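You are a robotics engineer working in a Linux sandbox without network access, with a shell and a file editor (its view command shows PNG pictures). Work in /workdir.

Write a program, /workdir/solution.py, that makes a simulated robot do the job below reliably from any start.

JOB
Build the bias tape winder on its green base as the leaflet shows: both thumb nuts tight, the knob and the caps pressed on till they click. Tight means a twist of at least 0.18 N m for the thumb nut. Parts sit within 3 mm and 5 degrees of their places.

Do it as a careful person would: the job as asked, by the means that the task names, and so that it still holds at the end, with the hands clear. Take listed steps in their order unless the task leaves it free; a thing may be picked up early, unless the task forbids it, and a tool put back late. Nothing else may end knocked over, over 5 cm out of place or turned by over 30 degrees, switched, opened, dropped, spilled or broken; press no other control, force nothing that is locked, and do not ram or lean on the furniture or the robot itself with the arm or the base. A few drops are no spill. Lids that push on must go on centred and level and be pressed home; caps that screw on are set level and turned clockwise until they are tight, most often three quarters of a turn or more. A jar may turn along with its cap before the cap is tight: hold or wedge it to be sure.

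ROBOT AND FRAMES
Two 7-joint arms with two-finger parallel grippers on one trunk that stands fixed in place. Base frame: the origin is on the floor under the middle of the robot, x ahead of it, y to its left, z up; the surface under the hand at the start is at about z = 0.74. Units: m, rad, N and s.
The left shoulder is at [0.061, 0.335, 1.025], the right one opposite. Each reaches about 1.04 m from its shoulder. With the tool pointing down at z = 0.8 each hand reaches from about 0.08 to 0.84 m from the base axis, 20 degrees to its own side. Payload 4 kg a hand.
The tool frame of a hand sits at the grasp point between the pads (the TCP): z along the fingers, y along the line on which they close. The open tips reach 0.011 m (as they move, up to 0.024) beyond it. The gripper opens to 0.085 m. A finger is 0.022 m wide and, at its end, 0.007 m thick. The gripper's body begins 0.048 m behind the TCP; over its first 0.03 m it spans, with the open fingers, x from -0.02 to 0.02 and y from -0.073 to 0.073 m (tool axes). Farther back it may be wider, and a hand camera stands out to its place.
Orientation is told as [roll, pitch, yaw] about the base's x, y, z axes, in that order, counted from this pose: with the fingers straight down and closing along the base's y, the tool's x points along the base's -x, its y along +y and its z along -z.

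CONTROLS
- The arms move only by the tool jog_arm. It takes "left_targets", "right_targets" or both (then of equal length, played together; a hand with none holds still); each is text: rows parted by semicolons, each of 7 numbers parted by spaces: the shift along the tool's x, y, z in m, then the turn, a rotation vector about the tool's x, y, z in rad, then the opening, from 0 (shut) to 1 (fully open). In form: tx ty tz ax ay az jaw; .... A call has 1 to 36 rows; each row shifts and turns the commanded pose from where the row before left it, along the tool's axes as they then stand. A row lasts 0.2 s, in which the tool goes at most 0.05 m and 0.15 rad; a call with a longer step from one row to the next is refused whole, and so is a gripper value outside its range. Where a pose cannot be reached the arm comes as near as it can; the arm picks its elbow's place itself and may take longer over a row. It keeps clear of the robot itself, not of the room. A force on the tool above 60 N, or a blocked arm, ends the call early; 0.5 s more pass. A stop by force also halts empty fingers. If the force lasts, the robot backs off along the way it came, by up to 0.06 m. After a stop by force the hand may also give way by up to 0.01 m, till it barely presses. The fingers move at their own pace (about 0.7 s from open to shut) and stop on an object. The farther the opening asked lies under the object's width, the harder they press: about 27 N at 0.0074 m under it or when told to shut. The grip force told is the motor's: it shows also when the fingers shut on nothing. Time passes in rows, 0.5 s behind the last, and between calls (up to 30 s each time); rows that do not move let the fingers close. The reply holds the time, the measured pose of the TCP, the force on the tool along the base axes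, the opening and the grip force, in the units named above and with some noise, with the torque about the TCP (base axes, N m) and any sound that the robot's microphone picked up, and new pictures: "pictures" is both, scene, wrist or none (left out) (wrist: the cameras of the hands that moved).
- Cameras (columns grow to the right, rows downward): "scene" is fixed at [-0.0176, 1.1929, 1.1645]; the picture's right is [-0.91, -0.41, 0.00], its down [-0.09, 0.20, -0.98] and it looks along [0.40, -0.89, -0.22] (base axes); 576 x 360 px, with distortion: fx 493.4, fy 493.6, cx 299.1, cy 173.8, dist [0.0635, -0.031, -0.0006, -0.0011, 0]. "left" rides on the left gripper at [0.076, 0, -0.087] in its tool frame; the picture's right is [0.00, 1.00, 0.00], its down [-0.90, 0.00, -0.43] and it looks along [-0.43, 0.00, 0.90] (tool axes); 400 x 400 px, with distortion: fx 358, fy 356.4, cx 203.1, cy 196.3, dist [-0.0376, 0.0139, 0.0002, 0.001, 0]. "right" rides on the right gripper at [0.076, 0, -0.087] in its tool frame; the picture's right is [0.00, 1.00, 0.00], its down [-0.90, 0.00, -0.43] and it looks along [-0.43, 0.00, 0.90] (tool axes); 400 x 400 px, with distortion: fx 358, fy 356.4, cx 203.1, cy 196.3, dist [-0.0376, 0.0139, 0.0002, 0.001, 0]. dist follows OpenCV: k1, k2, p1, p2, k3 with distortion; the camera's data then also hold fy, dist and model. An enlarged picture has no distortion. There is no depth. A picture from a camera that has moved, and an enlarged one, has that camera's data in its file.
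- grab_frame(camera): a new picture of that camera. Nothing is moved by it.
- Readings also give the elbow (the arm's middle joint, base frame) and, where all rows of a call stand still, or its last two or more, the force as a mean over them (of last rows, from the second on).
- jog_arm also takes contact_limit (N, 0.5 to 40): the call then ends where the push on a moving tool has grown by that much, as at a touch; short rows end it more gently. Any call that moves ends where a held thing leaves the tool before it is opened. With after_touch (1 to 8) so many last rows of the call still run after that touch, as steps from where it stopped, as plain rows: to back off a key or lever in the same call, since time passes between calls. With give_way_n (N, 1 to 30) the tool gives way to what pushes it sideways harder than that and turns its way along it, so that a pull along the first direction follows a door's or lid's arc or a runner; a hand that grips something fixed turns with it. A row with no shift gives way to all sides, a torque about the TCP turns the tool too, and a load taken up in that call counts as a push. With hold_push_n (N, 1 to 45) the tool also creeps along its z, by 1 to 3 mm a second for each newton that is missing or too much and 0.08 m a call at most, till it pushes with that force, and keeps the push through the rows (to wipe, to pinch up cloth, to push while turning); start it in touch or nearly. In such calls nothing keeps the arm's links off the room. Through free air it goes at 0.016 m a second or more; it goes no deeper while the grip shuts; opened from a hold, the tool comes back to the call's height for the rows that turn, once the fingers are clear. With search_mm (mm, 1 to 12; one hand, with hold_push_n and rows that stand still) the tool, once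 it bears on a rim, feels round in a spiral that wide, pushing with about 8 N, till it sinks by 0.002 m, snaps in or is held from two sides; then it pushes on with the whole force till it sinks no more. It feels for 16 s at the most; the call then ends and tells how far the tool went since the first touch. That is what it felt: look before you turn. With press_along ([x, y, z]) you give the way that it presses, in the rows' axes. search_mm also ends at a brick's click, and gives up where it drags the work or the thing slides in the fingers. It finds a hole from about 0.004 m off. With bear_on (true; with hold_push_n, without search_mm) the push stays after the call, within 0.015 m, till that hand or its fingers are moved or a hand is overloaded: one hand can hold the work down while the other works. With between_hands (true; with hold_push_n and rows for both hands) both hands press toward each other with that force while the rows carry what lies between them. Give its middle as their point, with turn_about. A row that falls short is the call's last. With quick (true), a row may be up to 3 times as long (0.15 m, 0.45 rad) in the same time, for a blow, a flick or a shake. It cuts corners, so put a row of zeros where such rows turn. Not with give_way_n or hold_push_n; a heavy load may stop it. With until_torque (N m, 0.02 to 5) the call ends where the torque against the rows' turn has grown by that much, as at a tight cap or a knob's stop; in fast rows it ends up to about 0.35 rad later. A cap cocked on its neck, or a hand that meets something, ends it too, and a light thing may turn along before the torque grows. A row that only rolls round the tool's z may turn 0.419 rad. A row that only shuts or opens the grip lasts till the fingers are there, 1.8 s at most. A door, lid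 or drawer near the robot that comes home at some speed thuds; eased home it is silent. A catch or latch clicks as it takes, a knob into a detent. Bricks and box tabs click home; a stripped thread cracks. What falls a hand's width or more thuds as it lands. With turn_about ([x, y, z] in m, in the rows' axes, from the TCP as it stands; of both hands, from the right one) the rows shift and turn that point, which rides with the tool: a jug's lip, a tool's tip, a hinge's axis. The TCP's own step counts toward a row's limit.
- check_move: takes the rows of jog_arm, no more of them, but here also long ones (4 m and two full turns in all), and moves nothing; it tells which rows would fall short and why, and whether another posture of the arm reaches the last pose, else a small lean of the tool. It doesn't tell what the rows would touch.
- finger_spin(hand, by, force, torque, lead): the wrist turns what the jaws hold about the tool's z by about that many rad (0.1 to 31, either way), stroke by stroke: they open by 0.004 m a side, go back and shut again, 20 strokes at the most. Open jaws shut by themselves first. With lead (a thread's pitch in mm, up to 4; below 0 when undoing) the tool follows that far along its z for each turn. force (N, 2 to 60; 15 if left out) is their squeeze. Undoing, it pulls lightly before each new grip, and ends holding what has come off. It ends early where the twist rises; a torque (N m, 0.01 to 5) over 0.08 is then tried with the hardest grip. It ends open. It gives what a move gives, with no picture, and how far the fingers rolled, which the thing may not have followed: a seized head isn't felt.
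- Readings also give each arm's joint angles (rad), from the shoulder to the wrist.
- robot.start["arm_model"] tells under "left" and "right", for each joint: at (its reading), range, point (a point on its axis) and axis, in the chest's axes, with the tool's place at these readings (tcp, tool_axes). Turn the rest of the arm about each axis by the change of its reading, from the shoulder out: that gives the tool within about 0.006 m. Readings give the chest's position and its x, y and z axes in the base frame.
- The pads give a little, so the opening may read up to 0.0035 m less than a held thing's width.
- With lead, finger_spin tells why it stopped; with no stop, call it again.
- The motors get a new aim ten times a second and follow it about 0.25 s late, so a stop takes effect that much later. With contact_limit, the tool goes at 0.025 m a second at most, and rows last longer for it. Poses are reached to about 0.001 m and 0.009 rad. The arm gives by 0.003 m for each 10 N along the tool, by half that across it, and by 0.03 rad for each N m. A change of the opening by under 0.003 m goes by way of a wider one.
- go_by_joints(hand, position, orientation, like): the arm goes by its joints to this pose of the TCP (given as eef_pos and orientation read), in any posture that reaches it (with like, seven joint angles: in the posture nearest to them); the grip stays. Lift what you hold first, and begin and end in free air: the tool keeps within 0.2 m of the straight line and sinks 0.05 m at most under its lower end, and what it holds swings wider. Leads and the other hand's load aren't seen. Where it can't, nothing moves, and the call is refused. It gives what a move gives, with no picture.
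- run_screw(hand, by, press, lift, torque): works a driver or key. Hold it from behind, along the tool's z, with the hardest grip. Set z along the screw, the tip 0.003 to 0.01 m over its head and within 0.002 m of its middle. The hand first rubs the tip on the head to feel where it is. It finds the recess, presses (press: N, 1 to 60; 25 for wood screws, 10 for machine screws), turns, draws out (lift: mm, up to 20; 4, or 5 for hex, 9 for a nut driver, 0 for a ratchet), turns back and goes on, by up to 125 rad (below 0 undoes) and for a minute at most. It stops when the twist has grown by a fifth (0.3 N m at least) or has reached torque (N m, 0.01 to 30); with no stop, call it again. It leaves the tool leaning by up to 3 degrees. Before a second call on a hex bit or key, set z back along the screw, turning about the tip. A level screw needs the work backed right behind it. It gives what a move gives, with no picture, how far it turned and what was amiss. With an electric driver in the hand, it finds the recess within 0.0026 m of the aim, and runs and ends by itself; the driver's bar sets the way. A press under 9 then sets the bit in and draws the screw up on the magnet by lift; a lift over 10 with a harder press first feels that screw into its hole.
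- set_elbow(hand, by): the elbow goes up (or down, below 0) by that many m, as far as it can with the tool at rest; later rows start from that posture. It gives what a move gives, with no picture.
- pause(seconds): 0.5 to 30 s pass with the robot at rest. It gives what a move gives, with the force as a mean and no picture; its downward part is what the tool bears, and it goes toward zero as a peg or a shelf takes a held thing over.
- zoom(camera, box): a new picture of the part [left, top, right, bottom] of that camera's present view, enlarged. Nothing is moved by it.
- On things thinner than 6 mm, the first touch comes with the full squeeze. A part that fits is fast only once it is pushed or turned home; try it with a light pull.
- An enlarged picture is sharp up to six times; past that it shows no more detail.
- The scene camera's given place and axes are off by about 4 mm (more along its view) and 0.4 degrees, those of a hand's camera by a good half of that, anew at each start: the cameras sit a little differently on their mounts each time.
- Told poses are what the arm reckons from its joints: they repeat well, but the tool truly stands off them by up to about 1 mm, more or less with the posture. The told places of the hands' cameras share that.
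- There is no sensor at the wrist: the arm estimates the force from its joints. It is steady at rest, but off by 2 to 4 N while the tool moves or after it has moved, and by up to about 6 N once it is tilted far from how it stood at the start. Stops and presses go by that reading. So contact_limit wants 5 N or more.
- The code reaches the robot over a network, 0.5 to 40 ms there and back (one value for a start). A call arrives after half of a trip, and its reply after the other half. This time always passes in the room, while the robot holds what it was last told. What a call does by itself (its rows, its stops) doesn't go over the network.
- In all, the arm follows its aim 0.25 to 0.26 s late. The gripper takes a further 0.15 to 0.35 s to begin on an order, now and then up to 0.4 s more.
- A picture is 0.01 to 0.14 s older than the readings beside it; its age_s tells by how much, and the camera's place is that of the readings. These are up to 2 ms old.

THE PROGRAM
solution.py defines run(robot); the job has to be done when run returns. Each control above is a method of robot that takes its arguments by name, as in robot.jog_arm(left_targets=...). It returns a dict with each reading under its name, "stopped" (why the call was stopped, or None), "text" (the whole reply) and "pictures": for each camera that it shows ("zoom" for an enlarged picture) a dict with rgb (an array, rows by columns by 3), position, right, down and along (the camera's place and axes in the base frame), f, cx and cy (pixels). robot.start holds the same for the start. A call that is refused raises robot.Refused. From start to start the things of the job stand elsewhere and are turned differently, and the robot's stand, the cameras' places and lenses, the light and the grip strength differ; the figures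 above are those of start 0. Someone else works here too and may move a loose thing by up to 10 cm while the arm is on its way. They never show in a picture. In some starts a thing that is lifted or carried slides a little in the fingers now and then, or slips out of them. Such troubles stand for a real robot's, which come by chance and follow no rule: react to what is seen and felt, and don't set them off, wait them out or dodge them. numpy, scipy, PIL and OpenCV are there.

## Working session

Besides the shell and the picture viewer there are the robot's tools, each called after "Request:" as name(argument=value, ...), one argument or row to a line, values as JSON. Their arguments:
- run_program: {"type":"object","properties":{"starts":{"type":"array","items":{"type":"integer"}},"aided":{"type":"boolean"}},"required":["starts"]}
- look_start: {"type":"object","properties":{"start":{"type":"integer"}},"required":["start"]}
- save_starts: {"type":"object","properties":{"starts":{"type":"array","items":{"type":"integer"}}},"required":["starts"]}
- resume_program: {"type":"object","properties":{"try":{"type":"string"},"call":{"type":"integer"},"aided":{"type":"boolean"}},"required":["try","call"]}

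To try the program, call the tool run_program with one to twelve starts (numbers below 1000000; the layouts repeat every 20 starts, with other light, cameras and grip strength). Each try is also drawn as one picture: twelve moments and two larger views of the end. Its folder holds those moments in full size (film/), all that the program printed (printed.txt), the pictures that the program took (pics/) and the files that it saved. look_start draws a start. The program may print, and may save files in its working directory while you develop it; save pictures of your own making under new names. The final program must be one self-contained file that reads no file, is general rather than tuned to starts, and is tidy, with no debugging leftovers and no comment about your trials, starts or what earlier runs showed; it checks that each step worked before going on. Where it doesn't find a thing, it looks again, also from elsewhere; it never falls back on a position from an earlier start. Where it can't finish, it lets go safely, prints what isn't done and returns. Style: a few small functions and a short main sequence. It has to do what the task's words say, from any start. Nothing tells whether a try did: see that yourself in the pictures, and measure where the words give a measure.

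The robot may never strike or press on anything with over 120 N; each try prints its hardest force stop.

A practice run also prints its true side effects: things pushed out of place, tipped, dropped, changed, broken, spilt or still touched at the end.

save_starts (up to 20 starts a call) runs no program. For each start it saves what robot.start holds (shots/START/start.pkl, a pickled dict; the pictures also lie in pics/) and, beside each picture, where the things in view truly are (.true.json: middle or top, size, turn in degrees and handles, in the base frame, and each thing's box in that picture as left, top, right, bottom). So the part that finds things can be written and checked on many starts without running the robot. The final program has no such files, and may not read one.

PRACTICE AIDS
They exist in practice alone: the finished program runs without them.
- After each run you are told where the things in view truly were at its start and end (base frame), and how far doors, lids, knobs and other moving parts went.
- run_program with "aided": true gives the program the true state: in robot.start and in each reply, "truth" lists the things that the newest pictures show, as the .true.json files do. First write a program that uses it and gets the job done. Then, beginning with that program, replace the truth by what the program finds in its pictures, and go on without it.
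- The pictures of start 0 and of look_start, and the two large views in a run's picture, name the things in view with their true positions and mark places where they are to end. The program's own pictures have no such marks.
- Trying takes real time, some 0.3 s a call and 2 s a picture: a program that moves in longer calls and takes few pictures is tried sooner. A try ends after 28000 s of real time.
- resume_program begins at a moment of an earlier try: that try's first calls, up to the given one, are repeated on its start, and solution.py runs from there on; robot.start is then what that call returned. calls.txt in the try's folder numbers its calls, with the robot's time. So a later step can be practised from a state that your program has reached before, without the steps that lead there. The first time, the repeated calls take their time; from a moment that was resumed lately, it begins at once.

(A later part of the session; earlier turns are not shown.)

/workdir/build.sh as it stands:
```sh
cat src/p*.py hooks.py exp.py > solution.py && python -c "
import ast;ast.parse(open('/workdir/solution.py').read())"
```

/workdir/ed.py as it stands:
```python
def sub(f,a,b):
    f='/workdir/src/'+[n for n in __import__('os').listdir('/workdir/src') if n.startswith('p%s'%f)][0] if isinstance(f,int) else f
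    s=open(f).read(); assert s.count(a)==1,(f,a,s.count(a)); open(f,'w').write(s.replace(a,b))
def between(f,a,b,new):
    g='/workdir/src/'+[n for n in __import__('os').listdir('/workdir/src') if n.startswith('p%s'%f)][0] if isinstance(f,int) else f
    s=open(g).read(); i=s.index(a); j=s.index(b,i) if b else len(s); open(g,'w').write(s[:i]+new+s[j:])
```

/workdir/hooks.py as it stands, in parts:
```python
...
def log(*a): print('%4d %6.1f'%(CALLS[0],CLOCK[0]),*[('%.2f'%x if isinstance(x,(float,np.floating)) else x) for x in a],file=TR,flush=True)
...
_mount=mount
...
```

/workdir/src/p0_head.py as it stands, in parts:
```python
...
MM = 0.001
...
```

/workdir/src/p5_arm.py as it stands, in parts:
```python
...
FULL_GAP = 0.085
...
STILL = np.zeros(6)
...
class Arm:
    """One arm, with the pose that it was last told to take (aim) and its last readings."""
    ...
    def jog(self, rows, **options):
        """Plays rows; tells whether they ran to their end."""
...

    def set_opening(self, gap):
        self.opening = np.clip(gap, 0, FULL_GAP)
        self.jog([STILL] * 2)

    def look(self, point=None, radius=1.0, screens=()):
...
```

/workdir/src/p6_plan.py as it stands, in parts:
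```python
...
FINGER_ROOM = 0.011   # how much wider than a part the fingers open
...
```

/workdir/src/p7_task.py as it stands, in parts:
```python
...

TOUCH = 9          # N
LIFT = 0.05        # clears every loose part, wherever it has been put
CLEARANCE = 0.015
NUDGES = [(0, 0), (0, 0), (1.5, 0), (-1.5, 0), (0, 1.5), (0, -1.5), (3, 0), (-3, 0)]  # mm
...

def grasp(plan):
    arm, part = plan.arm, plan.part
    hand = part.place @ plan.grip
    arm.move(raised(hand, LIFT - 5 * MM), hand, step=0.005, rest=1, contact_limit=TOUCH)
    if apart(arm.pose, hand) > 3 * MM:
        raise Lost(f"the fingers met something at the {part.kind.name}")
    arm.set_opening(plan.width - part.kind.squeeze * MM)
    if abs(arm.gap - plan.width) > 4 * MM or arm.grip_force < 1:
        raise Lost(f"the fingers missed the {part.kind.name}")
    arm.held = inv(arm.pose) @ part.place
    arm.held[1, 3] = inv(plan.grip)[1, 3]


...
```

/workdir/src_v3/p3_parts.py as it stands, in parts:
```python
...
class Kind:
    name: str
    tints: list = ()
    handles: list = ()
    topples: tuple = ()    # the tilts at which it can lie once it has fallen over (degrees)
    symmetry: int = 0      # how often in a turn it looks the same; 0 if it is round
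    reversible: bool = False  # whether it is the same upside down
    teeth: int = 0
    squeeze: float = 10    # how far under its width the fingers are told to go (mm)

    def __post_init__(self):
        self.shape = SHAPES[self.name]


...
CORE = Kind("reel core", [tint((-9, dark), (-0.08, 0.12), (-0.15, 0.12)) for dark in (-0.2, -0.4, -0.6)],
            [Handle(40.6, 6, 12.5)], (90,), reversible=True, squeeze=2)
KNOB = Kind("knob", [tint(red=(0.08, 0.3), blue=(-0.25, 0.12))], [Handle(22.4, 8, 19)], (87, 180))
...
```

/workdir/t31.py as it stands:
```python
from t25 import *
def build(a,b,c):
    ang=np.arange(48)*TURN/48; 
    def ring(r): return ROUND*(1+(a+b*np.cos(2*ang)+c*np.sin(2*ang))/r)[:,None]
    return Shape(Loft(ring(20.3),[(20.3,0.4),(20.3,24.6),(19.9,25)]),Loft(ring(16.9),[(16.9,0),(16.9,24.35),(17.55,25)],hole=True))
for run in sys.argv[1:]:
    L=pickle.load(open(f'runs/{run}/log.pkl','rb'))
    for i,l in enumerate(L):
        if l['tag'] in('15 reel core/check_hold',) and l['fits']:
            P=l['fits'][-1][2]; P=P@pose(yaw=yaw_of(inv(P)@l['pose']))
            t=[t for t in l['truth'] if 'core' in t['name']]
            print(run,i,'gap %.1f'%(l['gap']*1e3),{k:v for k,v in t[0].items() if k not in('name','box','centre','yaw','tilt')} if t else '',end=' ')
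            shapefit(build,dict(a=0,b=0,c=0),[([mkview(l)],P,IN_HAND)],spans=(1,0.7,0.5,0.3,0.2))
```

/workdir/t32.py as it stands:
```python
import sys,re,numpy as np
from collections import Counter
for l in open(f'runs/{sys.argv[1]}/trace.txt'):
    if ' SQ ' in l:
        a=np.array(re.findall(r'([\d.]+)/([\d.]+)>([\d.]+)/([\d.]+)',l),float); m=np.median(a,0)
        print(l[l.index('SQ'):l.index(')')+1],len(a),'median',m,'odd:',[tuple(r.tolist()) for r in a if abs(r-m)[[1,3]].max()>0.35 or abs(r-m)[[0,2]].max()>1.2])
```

```bash
cd /workdir && cat src/p0*.py src/p6*.py; ls runs | tail -20; cat runs/024_start22/trace.txt | cut -c1-900 | tail -12
```

```text
"""Builds the bias tape winder on its green base, in the order of the leaflet.

Every part has a small shape model. Fitting its edges to the hand cameras' pictures tells
where it lies, how it sits in the fingers and whether it has gone to its place.
Poses are 4 x 4 matrices. Lengths are in m, except in the shape tables, which are in mm.
"""
import re
from dataclasses import dataclass
from functools import cache, cached_property
from itertools import islice, product

import cv2
import numpy as np
from numpy.linalg import inv, norm
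from scipy.spatial.transform import Rotation

MM = 0.001
TURN = 2 * np.pi
TABLE_Z = 0.74
BASE_Z = TABLE_Z + 0.014


class Trouble(Exception):
    """A step did not work out."""


class Lost(Exception):
    """A part is not where it was thought to be."""


# ---------------------------------------------------------------- poses

def pose(x=0.0, y=0.0, z=0.0, roll=0.0, pitch=0.0, yaw=0.0):
    matrix = np.eye(4)
    matrix[:3, :3] = Rotation.from_euler("xyz", [roll, pitch, yaw]).as_matrix()
    matrix[:3, 3] = x, y, z
    return matrix


def apply(matrix, points):
    return np.asarray(points, float) @ matrix[:3, :3].T + matrix[:3, 3]


def nudged(matrix, shift=(0, 0, 0), turn=(0, 0, 0)):
    """The pose shifted, and turned about its own origin, both along the outer axes."""
    result = matrix.copy()
    result[:3, :3] = Rotation.from_rotvec(turn).as_matrix() @ matrix[:3, :3]
    result[:3, 3] += shift
    return result


def raised(matrix, by):
    return nudged(matrix, (0, 0, by))


def at_height(matrix, z):
    return raised(matrix, z - matrix[2, 3])


def yaw_of(matrix):
    return np.arctan2(matrix[1, 0], matrix[0, 0])


def tilt_of(matrix):
    return np.arccos(np.clip(matrix[2, 2], -1, 1))


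def turn_of(matrix):
    return Rotation.from_matrix(matrix[:3, :3]).as_rotvec()


def apart(a, b):
    return norm(a[:3, 3] - b[:3, 3])


def wrapped(angle, period=TURN):
    return (angle + period / 2) % period - period / 2


def unit(vectors):
    return vectors / (norm(vectors, axis=-1, keepdims=True) + 1e-12)


# ---------------------------------------------------------------- choosing grips

PALM = 0.048          # from the TCP
FINGER_ROOM = 0.011   # how much wider than a part the fingers open
ROOMY = 2             # the effort up to which a hand has room to spare
FAIR = 6              # the cost up to which a plan is good enough to look no further
HOPELESS = 9          # the cost from which a plan is not worth trying
BODY_BOXES = [((-21, 21), (-45, 45), (48, 80)), ((-40, 40), (-45, 45), (78, 150)), ((-70, 70), (-70, 70), (150, 360)),
              ((-98, -20), (-22, 22), (68, 150))]
BODY_CORNERS = np.array([corner for box in BODY_BOXES for corner in product(*box)]) * MM


@dataclass(eq=False)
class Plan:
    cost: float
    arm: Arm
    part: Thing
    width: float
    grip: np.ndarray      # the pose of the hand in the part's axes
    goal: np.ndarray      # the pose of the part in the base's axes
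    drop: float           # how far over the goal the part is let go


@cache
def every_way(count=24):
    return [pose(yaw=way * TURN / count) for way in range(count)]


def top_grips(kind, leans=(0, -0.2, 0.2, -0.4, 0.4, 0.6)):
    """The cost, the width and the pose of the hand in the part's axes for each way to hold it from above."""
    for handle, lean in product(kind.handles, leans):
        tips = pose(handle.x * MM, 0, (handle.tip + 11 * abs(np.sin(lean))) * MM)
        hand = pose(pitch=lean) @ pose(z=tip_depth(handle.width * MM))
        for way in every_way(handle.ways):
            yield handle.cost + 4 * abs(lean), handle.width * MM, tips @ way @ hand


def side_grips(kind):
    """Likewise for the ways to hold it by its waist, from any side."""
    handle = kind.handles[-1]
    waist = pose(handle.x * MM, 0, handle.waist * MM)
    for lean, across in product(np.arange(-2.8, 2.85, 0.1), (-6, -3, 0, 3, 6)) if handle.waist else ():
        hand = pose(pitch=lean) @ pose(across * MM, 0, tip_depth(handle.width * MM) - 3 * MM)
        for way in every_way():
            yield 2 + abs(across) / 6, handle.width * MM, waist @ way @ hand


def pinches(part):
    """Likewise for the ways to pinch it from straight above, however it lies, across its centre of mass."""
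    shape = part.kind.shape
    centre = pose(*apply(part.place, shape.body.mean(0)), yaw=yaw_of(part.place))
    for way in every_way():
        points = apply(inv(centre @ way) @ part.place, np.r_[shape.corners, shape.cloud])
        tip = max(points[:, 2].min() + 2 * MM, points[:, 2].max() - 40 * MM)
        points = points[(np.abs(points[:, 0]) < 11 * MM) & (points[:, 2] > tip)]
        if len(points):
            left, right = (points[y > y.max() - 0.7 * MM].mean(0) for y in (points[:, 1], -points[:, 1]))
            width, slant = (left - right)[1], np.arccos(unit(left - right)[1])
            if width < FULL_GAP - FINGER_ROOM and slant < 0.6:
                yield 3 + 4 * slant, width, inv(part.place) @ centre @ way @ pose(0, (left + right)[1] / 2, tip + tip_depth(width))


@cache
def hand_boxes(gap):
    return np.array(finger_boxes(gap) + BODY_BOXES) * MM


def room(boxes, place, cloud):
    """How far the boxes, in this pose, keep from the cloud of points."""
    local = apply(inv(place), cloud)
    local = local[np.all(np.abs(local) < np.abs(boxes).max((0, 2)) + 0.03, axis=1)][:, None]
    return np.maximum(boxes[..., 0] - local, local - boxes[..., 1]).max(2).min(initial=1)


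def effort_among(things, part):
    """A function that tells how hard it is for an arm to have its hand in a pose among the things round the part."""
    clouds, known = [thing.cloud for thing in things if thing is not part], {}

    def effort(arm, hand, gap):
        strain = max(arm.strain(hand), arm.strain(aloft(hand)))
        if strain > 1.2 or arm.cramped(hand):
            return np.inf
        key = (hand.round(4) + 0).tobytes(), gap
        if key not in known:
            over_table = apply(hand, BODY_CORNERS)[:, 2].min() - TABLE_Z - 0.012
            rooms = np.array([over_table] + [room(hand_boxes(gap), hand, cloud) for cloud in clouds])
            known[key] = 3 * np.exp(-rooms / (3 * MM)).sum()
        return strain + known[key] + 0.1 * arm.parked

    return effort


def overhang(kind, place, grip, width):
    """How far the fingertips reach below the part; infinite where the hand would lie too flat."""
    hand = place @ grip
    if hand[2, 2] < 0.3 or abs(hand[2, 1]) > 0.25:
        return np.inf
    tips = apply(hand, list(product((-0.011, 0.011), (-width / 2, width / 2), [-tip_depth(width)])))
    return max(0, apply(place, kind.shape.corners)[:, 2].min() - tips[:, 2].min() + 0.9 * MM)


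def repeats(arm, hand):
    """How often the hand has failed to get a part in much this pose."""
    return sum(apart(hand, other) < 0.015 and abs(hand[:3, 1] @ other[:3, 1]) > 0.8 for other in arm.misses)


def ways_to_pick(arms, effort, part, grips, most=HOPELESS):
    """The cost, the arm, the width and the grip of each way to pick the part up with at most so much effort, best first."""
    ways = []
    for cost, width, grip in grips:
        if not overhang(part.kind, part.place, grip, width) and room(hand_boxes(width + 4 * MM), grip, part.kind.shape.cloud) > 0:
            efforts = {arm: effort(arm, part.place @ grip, width + FINGER_ROOM) + repeats(arm, part.place @ grip) for arm in arms}
            ways += [(cost + efforts[arm], arm, width, grip) for arm in arms if efforts[arm] < most]
    return sorted(ways, key=lambda way: way[0])


def best_plan(kit, effort, part, picks, goals, pin=0.0):
    """The easiest way for one hand to take the part to one of the goals, or None.

    The palm has to stay over a pin that stands so high in the goal.
    """
    limit, best = HOPELESS, None
    for cost, arm, width, grip in picks:
        for goal in goals if cost < limit else ():
            below = overhang(part.kind, goal, grip, width)
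            if below < 8 * MM:
                drop = max(below, pin + 4 * MM - (goal @ grip - goal)[2, 3] - PALM)
                hand = raised(kit @ goal @ grip, drop)
                twist = abs(arm.polar(hand) - arm.polar(part.place @ grip))[5]
                total = cost + effort(arm, hand, width + FINGER_ROOM) + below / (3 * MM) + twist / 20
                if total < limit:
                    limit, best = total, Plan(total, arm, part, width, grip, goal, drop)
    return best


def plan_to_seat(arms, things, part, seat, goal):
    effort = effort_among(things, part)
    picks = ways_to_pick(arms, effort, part, top_grips(part.kind))
    goals = [goal @ way for way in every_way(part.kind.symmetry or 24)]
    return best_plan(things[0].place, effort, part, picks, goals, 0 if seat.kind is PLATE else (seat.gates[0] - seat.foot) * MM)


def free_spots(things, part, turns):
    """For each free spot on the table, the roomy and near ones first, the goals in which the part fits there."""
    shape, back = part.kind.shape, inv(things[0].place)
    cloud = apply(back, np.concatenate([thing.cloud for thing in things if thing is not part]))
    spots = [(x, y) for x in np.arange(-0.35, 0.36, 0.05) for y in (-0.115, -0.06, 0, 0.06, 0.115, 0.16, 0.2)
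             if abs(x) > 0.17 or abs(y) > 0.1]
    rooms = {spot: min(norm(cloud[:, :2] - spot, axis=1).min(), 0.065) for spot in spots}
    for spot in sorted(spots, key=lambda spot: norm(apply(back, part.middle)[:2] - spot) - 5 * rooms[spot]):
        goals = [set_on(shape, pose(*spot) @ turn @ pose(*-shape.middle), TABLE_Z - BASE_Z) for turn in turns]
        goals = [goal for goal in goals
                 if room(shape.box, goal, cloud) > 0.012 and apply(goal, shape.cloud)[:, 1].min() > TABLE_TOP[0][1]]
        if goals:
            yield goals


def stands_up(arms, kit, effort, kind, goal):
    """Whether a part that lies in the goal is easy to stand up on the spot."""
    part = Thing(kind, kit @ goal)
    picks = ways_to_pick(arms, effort, part, side_grips(kind), ROOMY)
    plan = best_plan(kit, effort, part, picks, [pose(*goal[:2, 3], TABLE_Z - BASE_Z) @ way for way in every_way(12)])
    return plan and plan.cost < FAIR - 1


def plan_detour(arms, things, part):
    """A way to stand the part on a free spot; else to lay it there so that it can be stood up next; else just to move it."""
    kind, kit, effort = part.kind, things[0].place, effort_among(things, part)
    grips = [*top_grips(kind, (0, -0.3, 0.3, 0.6, 0.8)), *side_grips(kind), *pinches(part)]
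    stood = [pose(roll=roll) @ way for roll in (0, np.pi)[:1 + kind.reversible] for way in every_way()]
    laid = [way @ pose(roll=np.radians(tilt)) for tilt in kind.topples if tilt % 180 for way in every_way(8)]
    moved = [way @ nudged(part.place, -part.place[:3, 3]) for way in every_way()]
    for most, turns in (ROOMY, stood), (ROOMY, laid or moved), (HOPELESS, stood), (HOPELESS, laid), (HOPELESS, moved):
        picks = ways_to_pick(arms, effort, part, grips, most)
        for goals in islice(free_spots(things, part, turns), 0, 48, 2) if picks else ():
            if turns is laid:
                goals = [goal @ way for goal in goals if stands_up(arms, kit, effort, kind, goal)
                         for way in every_way(kind.symmetry or 24)]
            plan = best_plan(kit, effort, part, picks, goals)
            if plan and (plan.cost < FAIR or most > ROOMY):
                return plan
    return None
020_start5
020_start6
020_start7
020_start8
020_start9
021_start1
021_start11
021_start13
021_start14
021_start15
021_start16
021_start17
021_start18
021_start19
021_start22
021_start25
021_start3
022_start22
023_start22
024_start22
    attempt(bench, plan, seat)
    ~~~~~~~^^^^^^^^^^^^^^^^^^^
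  File "solution.py", line 1613, in attempt
    log('  plan' if seat else '  DETOUR',p.arm.name,p.cost,'leans',np.array([tilt_of(p.part.place@p.grip),tilt_of(p.goal@p.grip)]),'drop %.0f'%(p.drop*1e3),'at',six(p.part.place),'to',six(p.goal)); _attempt(b,p,seat)
                                                                                                                                                                                                      ~~~~~~~~^^^^^^^^^^
  File "solution.py", line 1355, in attempt
    grasp(plan)
    ~~~~~^^^^^^
  File "solution.py", line 1647, in grasp
    raise SystemError('done')
SystemError: done
```

```bash
cd /workdir && python t32.py 024_start22 | cut -c1-700; grep -h "sunk short" runs/021_start*/trace.txt | awk '{for(i=1;i<=NF;i++) if($i=="gap" && $(i+1)>39 && $(i+1)<42) print $(i+1), $(i+2)}' | head -40
```

```text
SQ 11 (-1.5,) 50 median [5.  1.1 4.8 0.7] odd: [(5.3, 2.0, 5.0, 0.7), (5.7, 1.7, 5.6, 0.7), (5.9, 2.0, 5.3, 0.7), (4.8, 1.8, 4.7, 0.7), (16.2, 1.1, 4.7, 1.3), (5.3, 1.9, 5.0, 0.7), (16.8, 1.1, 5.8, 0.7), (5.5, 1.8, 5.9, 0.7), (17.2, 1.1, 5.6, 0.7), (5.7, 1.9, 5.4, 0.7), (16.7, 1.1, 5.7, 1.2), (6.0, 1.8, 5.6, 0.7), (5.6, 1.8, 5.7, 0.7), (5.0, 1.8, 5.4, 0.8), (16.7, 1.2, 5.3, 1.2), (16.6, 1.2, 5.0, 0.7), (17.1, 1.1, 5.2, 1.2), (5.6, 1.9, 4.9, 0.7), (5.3, 1.9, 5.6, 0.7), (17.0, 1.2, 5.5, 1.2), (5.6, 2.0, 5.2, 0.7), (16.6, 1.1, 5.7, 1.2), (16.7, 1.1, 4.8, 0.7), (17.0, 1.1, 5.5, 1.2), (5.9, 1.9, 5.6, 0.7)]
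SQ 11 (-1.5, -1.5) 40 median [5.   1.55 4.8  0.7 ] odd: [(5.4, 1.9, 5.4, 0.7), (5.7, 2.0, 5.8, 0.7), (5.2, 1.9, 5.6, 0.8), (5.0, 1.1, 4.4, 0.7), (5.3, 1.9, 5.8, 0.8), (4.4, 1.1, 4.6, 0.7), (5.1, 1.9, 6.0, 0.7), (5.7, 2.0, 4.9, 0.7), (5.5, 2.0, 5.4, 0.7), (5.3, 1.8, 6.0, 0.7), (5.4, 2.0, 5.5, 0.7), (5.1, 2.0, 5.5, 0.7), (5.0, 1.9, 5.4, 0.7), (5.6, 2.0, 5.3, 0.7), (5.4, 2.0, 5.5, 0.7), (5.6, 2.0, 5.2, 0.7)]
SQ 11 (-2, -2) 30 median [11.3   1.55 11.35  0.7 ] odd: [(7.4, 1.7, 8.2, 0.7), (8.9, 1.3, 8.1, 0.7), (11.4, 1.1, 11.8, 0.7), (8.3, 2.0, 8.9, 0.7), (9.0, 2.0, 9.5, 0.7), (9.5, 2.0, 8.9, 0.7), (8.8, 1.9, 8.9, 0.7), (8.9, 1.6, 9.0, 0.8), (9.8, 2.1, 8.9, 0.7), (8.3, 2.0, 9.2, 0.7), (9.4, 2.1, 9.4, 0.7), (9.3, 2.1, 9.3, 0.7), (8.9, 2.0, 9.3, 0.7)]
SQ 11 (-1, -1) 30 median [4.35 1.3  4.35 0.7 ] odd: [(1.0, 1.3, 1.8, 0.7)]
SQ 7 (-1.5,) 30 median [4.95 1.1  4.85 0.7 ] odd: [(5.2, 1.7, 5.3, 0.7), (12.9, 1.1, 5.2, 1.2), (16.7, 0.9, 5.2, 0.7), (14.4, 1.1, 5.3, 1.2), (5.1, 1.8, 5.3, 0.7), (15.2, 1.1, 6.1, 1.2), (17.0, 1.1, 4.7, 1.2), (5.8, 1.9, 4.9, 0.8), (5.2, 1.7, 5.3, 0.7), (5.2, 2.0, 5.4, 0.7), (4.6, 1.8, 4.9, 0.7), (5.0, 1.8, 5.4, 0.7), (5.5, 2.0, 5.7, 0.7), (13.1, 1.1, 5.4, 1.2), (5.2, 1.8, 5.4, 0.7)]
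SQ 7 (-1.5, -1.5) 30 median [4.95 1.5  4.9  0.7 ] odd: [(5.5, 1.9, 5.6, 0.7), (5.4, 2.1, 5.7, 0.7), (5.4, 1.9, 6.0, 0.7), (5.7, 1.9, 5.0, 0.7), (5.2, 1.9, 5.3, 0.8), (5.7, 1.9, 5.2, 0.7), (6.1, 2.0, 5.4, 0.7)]
SQ 18 (-1.5, -1.5) 30 median [4.9  1.75 4.85 0.7 ] odd: [(5.0, 1.3, 4.4, 0.7), (4.2, 1.3, 4.3, 0.7), (4.8, 2.3, 5.2, 0.7), (4.5, 1.3, 4.5, 0.7), (4.1, 1.3, 4.2, 0.7), (4.1, 1.3, 4.7, 0.7), (4.7, 1.3, 5.0, 0.7), (4.2, 1.3, 4.3, 0.7), (4.2, 1.4, 4.4, 0.7), (4.7, 1.3, 4.6, 0.8), (6.0, 2.1, 4.8, 0.7), (4.6, 1.3, 4.2, 0.7)]
40.70 5.50
39.90 4.00
40.70 4.60
40.30 6.90
40.80 5.20
40.40 10.30
39.30 0.10
39.90 3.00
40.50 6.30
39.70 0.20
39.20 3.20
39.60 2.90
```

```bash
cd /workdir && python - <<'E'
from ed import *
sub(3,"    squeeze: float = 10    # how far under its width the fingers are told to go (mm)\n","    frail: bool = False    # whether a firm grip would crush it\n")
sub(3,"reversible=True, squeeze=2)","reversible=True, frail=True)")
sub(7,'''def grasp(plan):
''','''def shut_on(arm, kind, width):
    """Shuts the fingers on a part, on a frail one a little farther with each try; tells whether they hold it."""
    for squeeze in np.arange(0, 4, 0.33) * MM if kind.frail else [10 * MM]:
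        if squeeze and kind.frail:
            arm.set_opening(width + FINGER_ROOM)
        arm.set_opening(width - squeeze)
        if arm.grip_force > LIGHT:
            return abs(arm.gap - width) < 4 * MM
    return False


def grasp(plan):
''')
sub(7,'''    arm.set_opening(plan.width - part.kind.squeeze * MM)
    if abs(arm.gap - plan.width) > 4 * MM or arm.grip_force < 1:
''','''    if not shut_on(arm, part.kind, plan.width):
''')
sub(7,"TOUCH = 9          # N\n","TOUCH = 9          # N\nLIGHT = 1.8        # N: the lightest grip that holds a part\n")
E
cat > exp.py <<'E'
RESUME=('021_start22',600); UNTIL=16
def mount(b,seat): TAG[0]='15 reel core'; return _mount(b,ALLSEATS[15])
_shut=shut_on; _so=Arm.set_opening; SEQ=[]
def so(arm,g):
    t=arm.reply['clock']; _so(arm,g)
    if g<0.045: SEQ.append('%.1f/%.1f/%.1f'%(arm.gap*1e3,arm.grip_force,arm.reply['clock']-t))
Arm.set_opening=so
def shut_on(arm,kind,width):
    for i in range(60):
        SEQ.clear(); _so(arm,width+FINGER_ROOM); r=_shut(arm,kind,width); log('SQ',r,*SEQ)
    return r
E
grep -n "state\|=====" runs/021_start22/trace.txt | sed -n '/15 reel core/,+3p'; sh build.sh
```

```text
190: 600 1539.5 ===== 15 reel core real 2968
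191: 600 1539.5   state
198: 636 1622.2   state
204: 656 1666.5   state
```

Request:
resume_program(
  try="021_start22",
  call=600,
  aided=true,
)

```text
start 22: the program ran to its end; ended at 2036 s after 372 calls; force stops 0; side effects: none; picture: runs/025_start22/film.png
truly, at the start (base frame, m): thrust collar middle [0.4, 0.09, 0.745], turned 52.0 degrees; thrust collar middle [0.478, 0.33, 0.745], turned -95.0 degrees; thrust collar middle [0.406, 0.453, 0.745], turned -145.0 degrees; large gear middle [0.613, 0.286, 0.762], turned -160.0 degrees; idler gear middle [0.827, 0.445, 0.751], turned 113.0 degrees; small gear middle [0.449, 0.396, 0.762], turned 11.0 degrees; bridge pillar middle [0.598, 0.43, 0.756], turned 59.0 degrees; bridge pillar middle [0.581, 0.366, 0.756], turned 87.0 degrees; bridge plate middle [0.709, 0.121, 0.744], turned -91.0 degrees; crank arm middle [0.403, 0.249, 0.756], turned 1.0 degrees; lower reel flange middle [0.401, -0.273, 0.748], turned -121.0 degrees; reel core middle [0.539, -0.326, 0.752], turned -95.0 degrees; upper reel flange middle [0.727, -0.193, 0.748], turned -1.0 degrees; guide roller middle [0.632, -0.3, 0.756], turned 52.0 degrees; thumb nut middle [0.447, -0.037, 0.748], turned 83.0 degrees; thumb nut middle [0.521, -0.18, 0.748], turned -165.0 degrees
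truly, at the end (base frame, m): large gear middle [0.567, 0.133, 0.786], turned -179.0 degrees; idler gear middle [0.567, 0.057, 0.775], turned 42.0 degrees; small gear middle [0.567, 0.005, 0.786], turned 0.0 degrees; bridge pillar middle [0.567, 0.208, 0.77], turned 34.0 degrees; bridge plate middle [0.567, 0.065, 0.791], turned -90.0 degrees; crank arm middle [0.567, 0.113, 0.813], turned -89.0 degrees; lower reel flange middle [0.567, 0.005, 0.805], turned -90.0 degrees; reel core middle [0.567, 0.005, 0.813], turned -55.0 degrees; upper reel flange middle [0.727, -0.193, 0.748], turned -1.0 degrees; guide roller middle [0.523, -0.042, 0.81], turned 86.0 degrees; thumb nut middle [0.567, 0.208, 0.803], turned 175.0 degrees; thumb nut middle [0.567, -0.077, 0.803], turned 178.0 degrees; crank knob middle [0.568, 0.087, 0.827], turned 148.0 degrees; axle cap middle [0.464, 0.04, 0.748], turned 17.0 degrees; axle cap middle [0.579, -0.171, 0.748], turned 110.0 degrees; winder leaflet middle [0.881, 0.094, 0.873], turned -101.0 degrees
```

```bash
cd /workdir && cut -c1-170 runs/025_start22/trace.txt | awk 'NR<8 || NR%3==0 || NR>62'; python t31.py 025_start22 2>&1 | tail -3
```

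```text
 600    0.0   state
 600    0.0   plan right 0.23 leans [0. 0.] drop 0 at [ 540.  -324.7  740.    -0.     0.    -5. ] to [ 60.1   0.   46.5   0.    0.  120. ]
 604 1545.7   fit 0 inspect r agr 0.56 d [ 0.  -0.1  0.  -0.  -0.  -0. ] err [-1.   0.4  0.5] tilt 0
 611 1556.5 SQ True 40.8/0.7/1.3 40.8/0.5/1.3 40.8/2.3/1.3
 617 1564.4 SQ True 40.8/0.3/1.3 40.8/0.5/1.4 40.8/2.9/1.3
 623 1571.9 SQ True 40.8/1.1/1.3 40.8/0.3/1.3 40.8/2.9/1.4
 629 1579.7 SQ True 40.8/1.0/1.3 40.8/0.3/1.3 40.8/2.6/1.3
 641 1595.7 SQ True 40.8/0.8/1.3 40.8/0.4/1.3 40.8/2.4/1.5
 659 1619.1 SQ True 40.8/1.7/1.3 40.8/0.3/1.3 40.8/2.7/1.3
 677 1642.6 SQ True 40.8/1.2/1.3 40.8/0.0/1.4 40.8/2.4/1.3
 695 1666.4 SQ True 40.8/1.7/1.4 40.8/0.1/1.3 40.8/2.4/1.3
 713 1690.0 SQ True 40.8/0.8/1.3 40.8/0.3/1.1 40.8/2.2/1.5
 731 1713.0 SQ True 40.8/0.5/1.1 40.8/0.7/1.1 40.8/2.4/1.3
 749 1736.5 SQ True 40.8/1.1/1.3 40.8/0.2/1.3 40.8/2.4/1.3
 767 1760.1 SQ True 40.8/0.5/1.3 40.8/0.5/1.3 40.8/3.2/1.3
 785 1783.5 SQ True 40.8/0.6/1.3 40.8/0.0/1.3 40.8/2.8/1.3
 803 1806.8 SQ True 40.8/0.7/1.3 40.8/0.1/1.4 40.8/3.5/1.3
 821 1830.2 SQ True 40.8/0.8/1.3 40.8/0.3/1.3 40.8/2.7/1.3
 839 1854.2 SQ True 40.8/1.0/1.5 40.8/0.5/1.3 40.8/2.2/1.3
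 857 1877.7 SQ True 40.8/0.6/1.3 40.8/0.3/1.3 40.8/2.9/1.3
 875 1901.5 SQ True 40.8/1.5/1.3 40.8/0.1/1.3 40.8/3.2/1.3
 893 1925.0 SQ True 40.8/1.4/1.3 40.8/0.1/1.3 40.8/2.2/1.3
 911 1948.4 SQ True 40.8/1.0/1.3 40.8/0.5/1.3 40.8/2.6/1.3
 929 1972.1 SQ True 40.8/1.3/1.3 40.8/1.0/1.3 40.8/2.4/1.3
 947 1995.5 SQ True 40.8/0.7/1.1 40.8/0.2/1.3 40.8/3.1/1.3
 965 2019.6 SQ True 40.8/0.6/1.3 40.8/0.2/1.3 40.8/3.0/1.6
 967 2024.6   fit 1 check_hold r agr 0.59 d [ 0.5  0.2  0.3 -0.   0.   0.9] err [-0.2  0.6  0.6] tilt 0
 969 2033.2   sunk short 1.08 F [-0.6, -1.6, 2.8] gap 40.80 2.60
 972 2036.1   fit 2 inspect r agr 0.61 d [ 0.3  0.3 -0.2 -0.1  0.2 -1.1] err [-1.3  0.6  1.8] tilt 0
025_start22 1 gap 40.8 {'size': [0.041, 0.041, 0.025], 'foot_top_z': [0.869, 0.894]} {'a': 0.0, 'b': -0.0, 'c': -0.01}
```

```bash
cd /workdir && python - <<'E'
from ed import *
between(7,"def shut_on(","def grasp(plan):",'''def grip_lightly(arm, width):
    """Shuts the fingers on a frail part, each time from wide open and a little farther, till they just hold it."""
    for squeeze in np.arange(0, 4, 0.33) * MM:
        arm.set_opening(width + FINGER_ROOM)
        arm.set_opening(width - squeeze, rest=6)
        if arm.grip_force > LIGHT:
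            return


''')
sub(7,'''    if not shut_on(arm, part.kind, plan.width):
''','''    if part.kind.frail:
        grip_lightly(arm, plan.width)
    else:
        arm.set_opening(plan.width - 10 * MM)
    if abs(arm.gap - plan.width) > 4 * MM or arm.grip_force < LIGHT:
''')
sub(5,'''    def set_opening(self, gap):
        self.opening = np.clip(gap, 0, FULL_GAP)
        self.jog([STILL] * 2)
''','''    def set_opening(self, gap, rest=2):
        self.opening = np.clip(gap, 0, FULL_GAP)
        self.jog([STILL] * rest)
''')
E
cat > exp.py <<'E'
RESUME=('021_start22',600); UNTIL=16
def mount(b,seat): TAG[0]='15 reel core'; return _mount(b,ALLSEATS[15])
_shut=grip_lightly; _so=Arm.set_opening; SEQ=[]
def so(arm,g,**k):
    t=arm.reply['clock']; _so(arm,g,**k)
    if g<0.045: SEQ.append('%.1f/%.1f/%.1f'%(arm.gap*1e3,arm.grip_force,arm.reply['clock']-t))
Arm.set_opening=so
def grip_lightly(arm,width):
    for i in range(20):
        SEQ.clear(); _shut(arm,width); log('SQ',*SEQ)
E
sh build.sh; for r in runs/02[01]_start*; do echo $r $(grep -A1 "===== 15 reel core" $r/trace.txt | tail -1 | awk '{print $1}') $(sed -n '/===== 15 reel/,/===== 16/p' $r/trace.txt | grep "sunk short" | tail -1 | sed 's/.*gap//'); done
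```

```text
runs/020_start0 564 40.00 4.00
runs/020_start1
runs/020_start10 553 39.60 2.20
runs/020_start11 538 40.90 5.90
runs/020_start12 729 39.60 1.70
runs/020_start2
runs/020_start4
runs/020_start5 542
runs/020_start6
runs/020_start7 653 40.30 5.70
runs/020_start8 782 39.50 4.90
runs/020_start9 883 40.80 4.40
runs/021_start1 558 40.70 5.50
runs/021_start11 489 39.90 4.00
runs/021_start13 566 40.70 4.60
runs/021_start14 516 40.30 6.90
runs/021_start15 385 40.80 5.20
runs/021_start16 383 40.40 10.30
runs/021_start17 945 39.90 3.00
runs/021_start18
runs/021_start19 595 40.50 6.30
runs/021_start22 600 39.20 3.20
runs/021_start25
runs/021_start3 465 39.60 2.90
```

Request:
resume_program(
  try="021_start22",
  call=600,
  aided=true,
)

```text
start 22: the program ran to its end; ended at 1770 s after 132 calls; force stops 0; side effects: none; picture: runs/026_start22/film.png
truly, at the start (base frame, m): thrust collar middle [0.4, 0.09, 0.745], turned 52.0 degrees; thrust collar middle [0.478, 0.33, 0.745], turned -95.0 degrees; thrust collar middle [0.406, 0.453, 0.745], turned -145.0 degrees; large gear middle [0.613, 0.286, 0.762], turned -160.0 degrees; idler gear middle [0.827, 0.445, 0.751], turned 113.0 degrees; small gear middle [0.449, 0.396, 0.762], turned 11.0 degrees; bridge pillar middle [0.598, 0.43, 0.756], turned 59.0 degrees; bridge pillar middle [0.581, 0.366, 0.756], turned 87.0 degrees; bridge plate middle [0.709, 0.121, 0.744], turned -91.0 degrees; crank arm middle [0.403, 0.249, 0.756], turned 1.0 degrees; lower reel flange middle [0.401, -0.273, 0.748], turned -121.0 degrees; reel core middle [0.539, -0.326, 0.752], turned -95.0 degrees; upper reel flange middle [0.727, -0.193, 0.748], turned -1.0 degrees; guide roller middle [0.632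, -0.3, 0.756], turned 52.0 degrees; thumb nut middle [0.447, -0.037, 0.748], turned 83.0 degrees; thumb nut middle [0.521, -0.18, 0.748], turned -165.0 degrees
truly, at the end (base frame, m): large gear middle [0.567, 0.133, 0.786], turned -179.0 degrees; idler gear middle [0.567, 0.057, 0.775], turned 42.0 degrees; small gear middle [0.567, 0.005, 0.786], turned 0.0 degrees; bridge pillar middle [0.567, 0.208, 0.77], turned 34.0 degrees; bridge plate middle [0.567, 0.065, 0.791], turned -90.0 degrees; crank arm middle [0.567, 0.113, 0.813], turned -89.0 degrees; lower reel flange middle [0.567, 0.005, 0.805], turned -90.0 degrees; reel core middle [0.567, 0.005, 0.813], turned -58.0 degrees; upper reel flange middle [0.727, -0.193, 0.748], turned -1.0 degrees; guide roller middle [0.523, -0.042, 0.81], turned 86.0 degrees; thumb nut middle [0.567, 0.208, 0.803], turned 175.0 degrees; thumb nut middle [0.567, -0.077, 0.803], turned 178.0 degrees; crank knob middle [0.568, 0.087, 0.827], turned 148.0 degrees; axle cap middle [0.464, 0.04, 0.748], turned 17.0 degrees; axle cap middle [0.579, -0.171, 0.748], turned 110.0 degrees; winder leaflet middle [0.881, 0.094, 0.873], turned -101.0 degrees
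```

```bash
cd /workdir && cut -c1-170 runs/026_start22/trace.txt
```

```text
 600    0.0   state
 600    0.0   plan right 0.23 leans [0. 0.] drop 0 at [ 540.  -324.7  740.    -0.     0.    -5. ] to [ 60.1   0.   46.5   0.    0.  120. ]
 604 1545.6   fit 0 inspect r agr 0.58 d [-0.1 -0.1 -0.  -0.   0.  -0.3] err [-1.2  0.4  0.5] tilt 0
 611 1558.8 SQ 40.8/0.9/2.2 40.8/0.4/2.1 40.8/2.2/2.1
 617 1569.1 SQ 40.8/1.0/2.1 40.8/0.2/2.2 40.8/2.7/2.1
 623 1579.0 SQ 40.8/0.9/2.1 40.8/0.7/2.1 40.8/2.6/2.2
 629 1589.4 SQ 40.8/1.4/2.1 40.8/0.2/2.1 40.8/3.1/2.1
 635 1599.7 SQ 40.8/1.4/2.1 40.8/0.5/2.1 40.8/2.4/2.1
 641 1610.2 SQ 40.8/0.4/2.2 40.8/0.3/2.1 40.8/2.7/2.3
 647 1620.7 SQ 40.8/1.6/2.3 40.8/1.0/2.2 40.8/2.6/2.1
 653 1630.8 SQ 40.8/0.5/2.1 40.8/0.4/2.1 40.8/2.4/2.1
 659 1641.0 SQ 40.8/1.3/2.1 40.8/0.6/2.1 40.8/3.6/2.1
 665 1651.3 SQ 40.8/1.0/2.1 40.8/0.3/2.1 40.8/2.7/2.1
 671 1661.6 SQ 40.8/1.1/2.1 40.8/0.2/2.1 40.8/2.7/2.1
 677 1671.9 SQ 40.8/1.2/2.1 40.8/0.1/2.2 40.8/3.0/2.1
 683 1682.2 SQ 40.8/0.9/2.1 40.8/0.6/2.2 40.8/2.9/1.9
 689 1692.7 SQ 40.8/1.0/2.3 40.8/0.2/2.1 40.8/2.5/2.2
 695 1702.6 SQ 40.8/0.8/1.9 40.8/0.5/2.1 40.8/2.8/2.2
 701 1713.0 SQ 40.8/1.1/2.1 40.8/0.6/2.3 40.8/2.2/2.1
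 707 1723.3 SQ 40.8/0.9/2.1 40.8/0.2/2.1 40.8/2.7/2.1
 713 1733.4 SQ 40.8/1.1/2.2 40.8/0.3/1.9 40.8/2.9/2.1
 719 1743.7 SQ 40.8/1.1/2.1 40.8/0.3/2.1 40.8/3.4/2.1
 725 1753.8 SQ 40.8/1.0/2.1 40.8/1.0/2.1 40.8/2.5/2.1
 727 1758.8   fit 1 check_hold r agr 0.59 d [ 0.3  0.2  0.6 -0.   0.1  0.1] err [-1.3  0.4  0.6] tilt 0
 729 1767.3   sunk short 0.99 F [-0.2, -1.8, 2.1] gap 40.80 3.30
 732 1770.2   fit 2 inspect r agr 0.60 d [-0.1  0.2  0.3 -0.1  0.  -0.3] err [-1.   0.6  1.3] tilt 0
```

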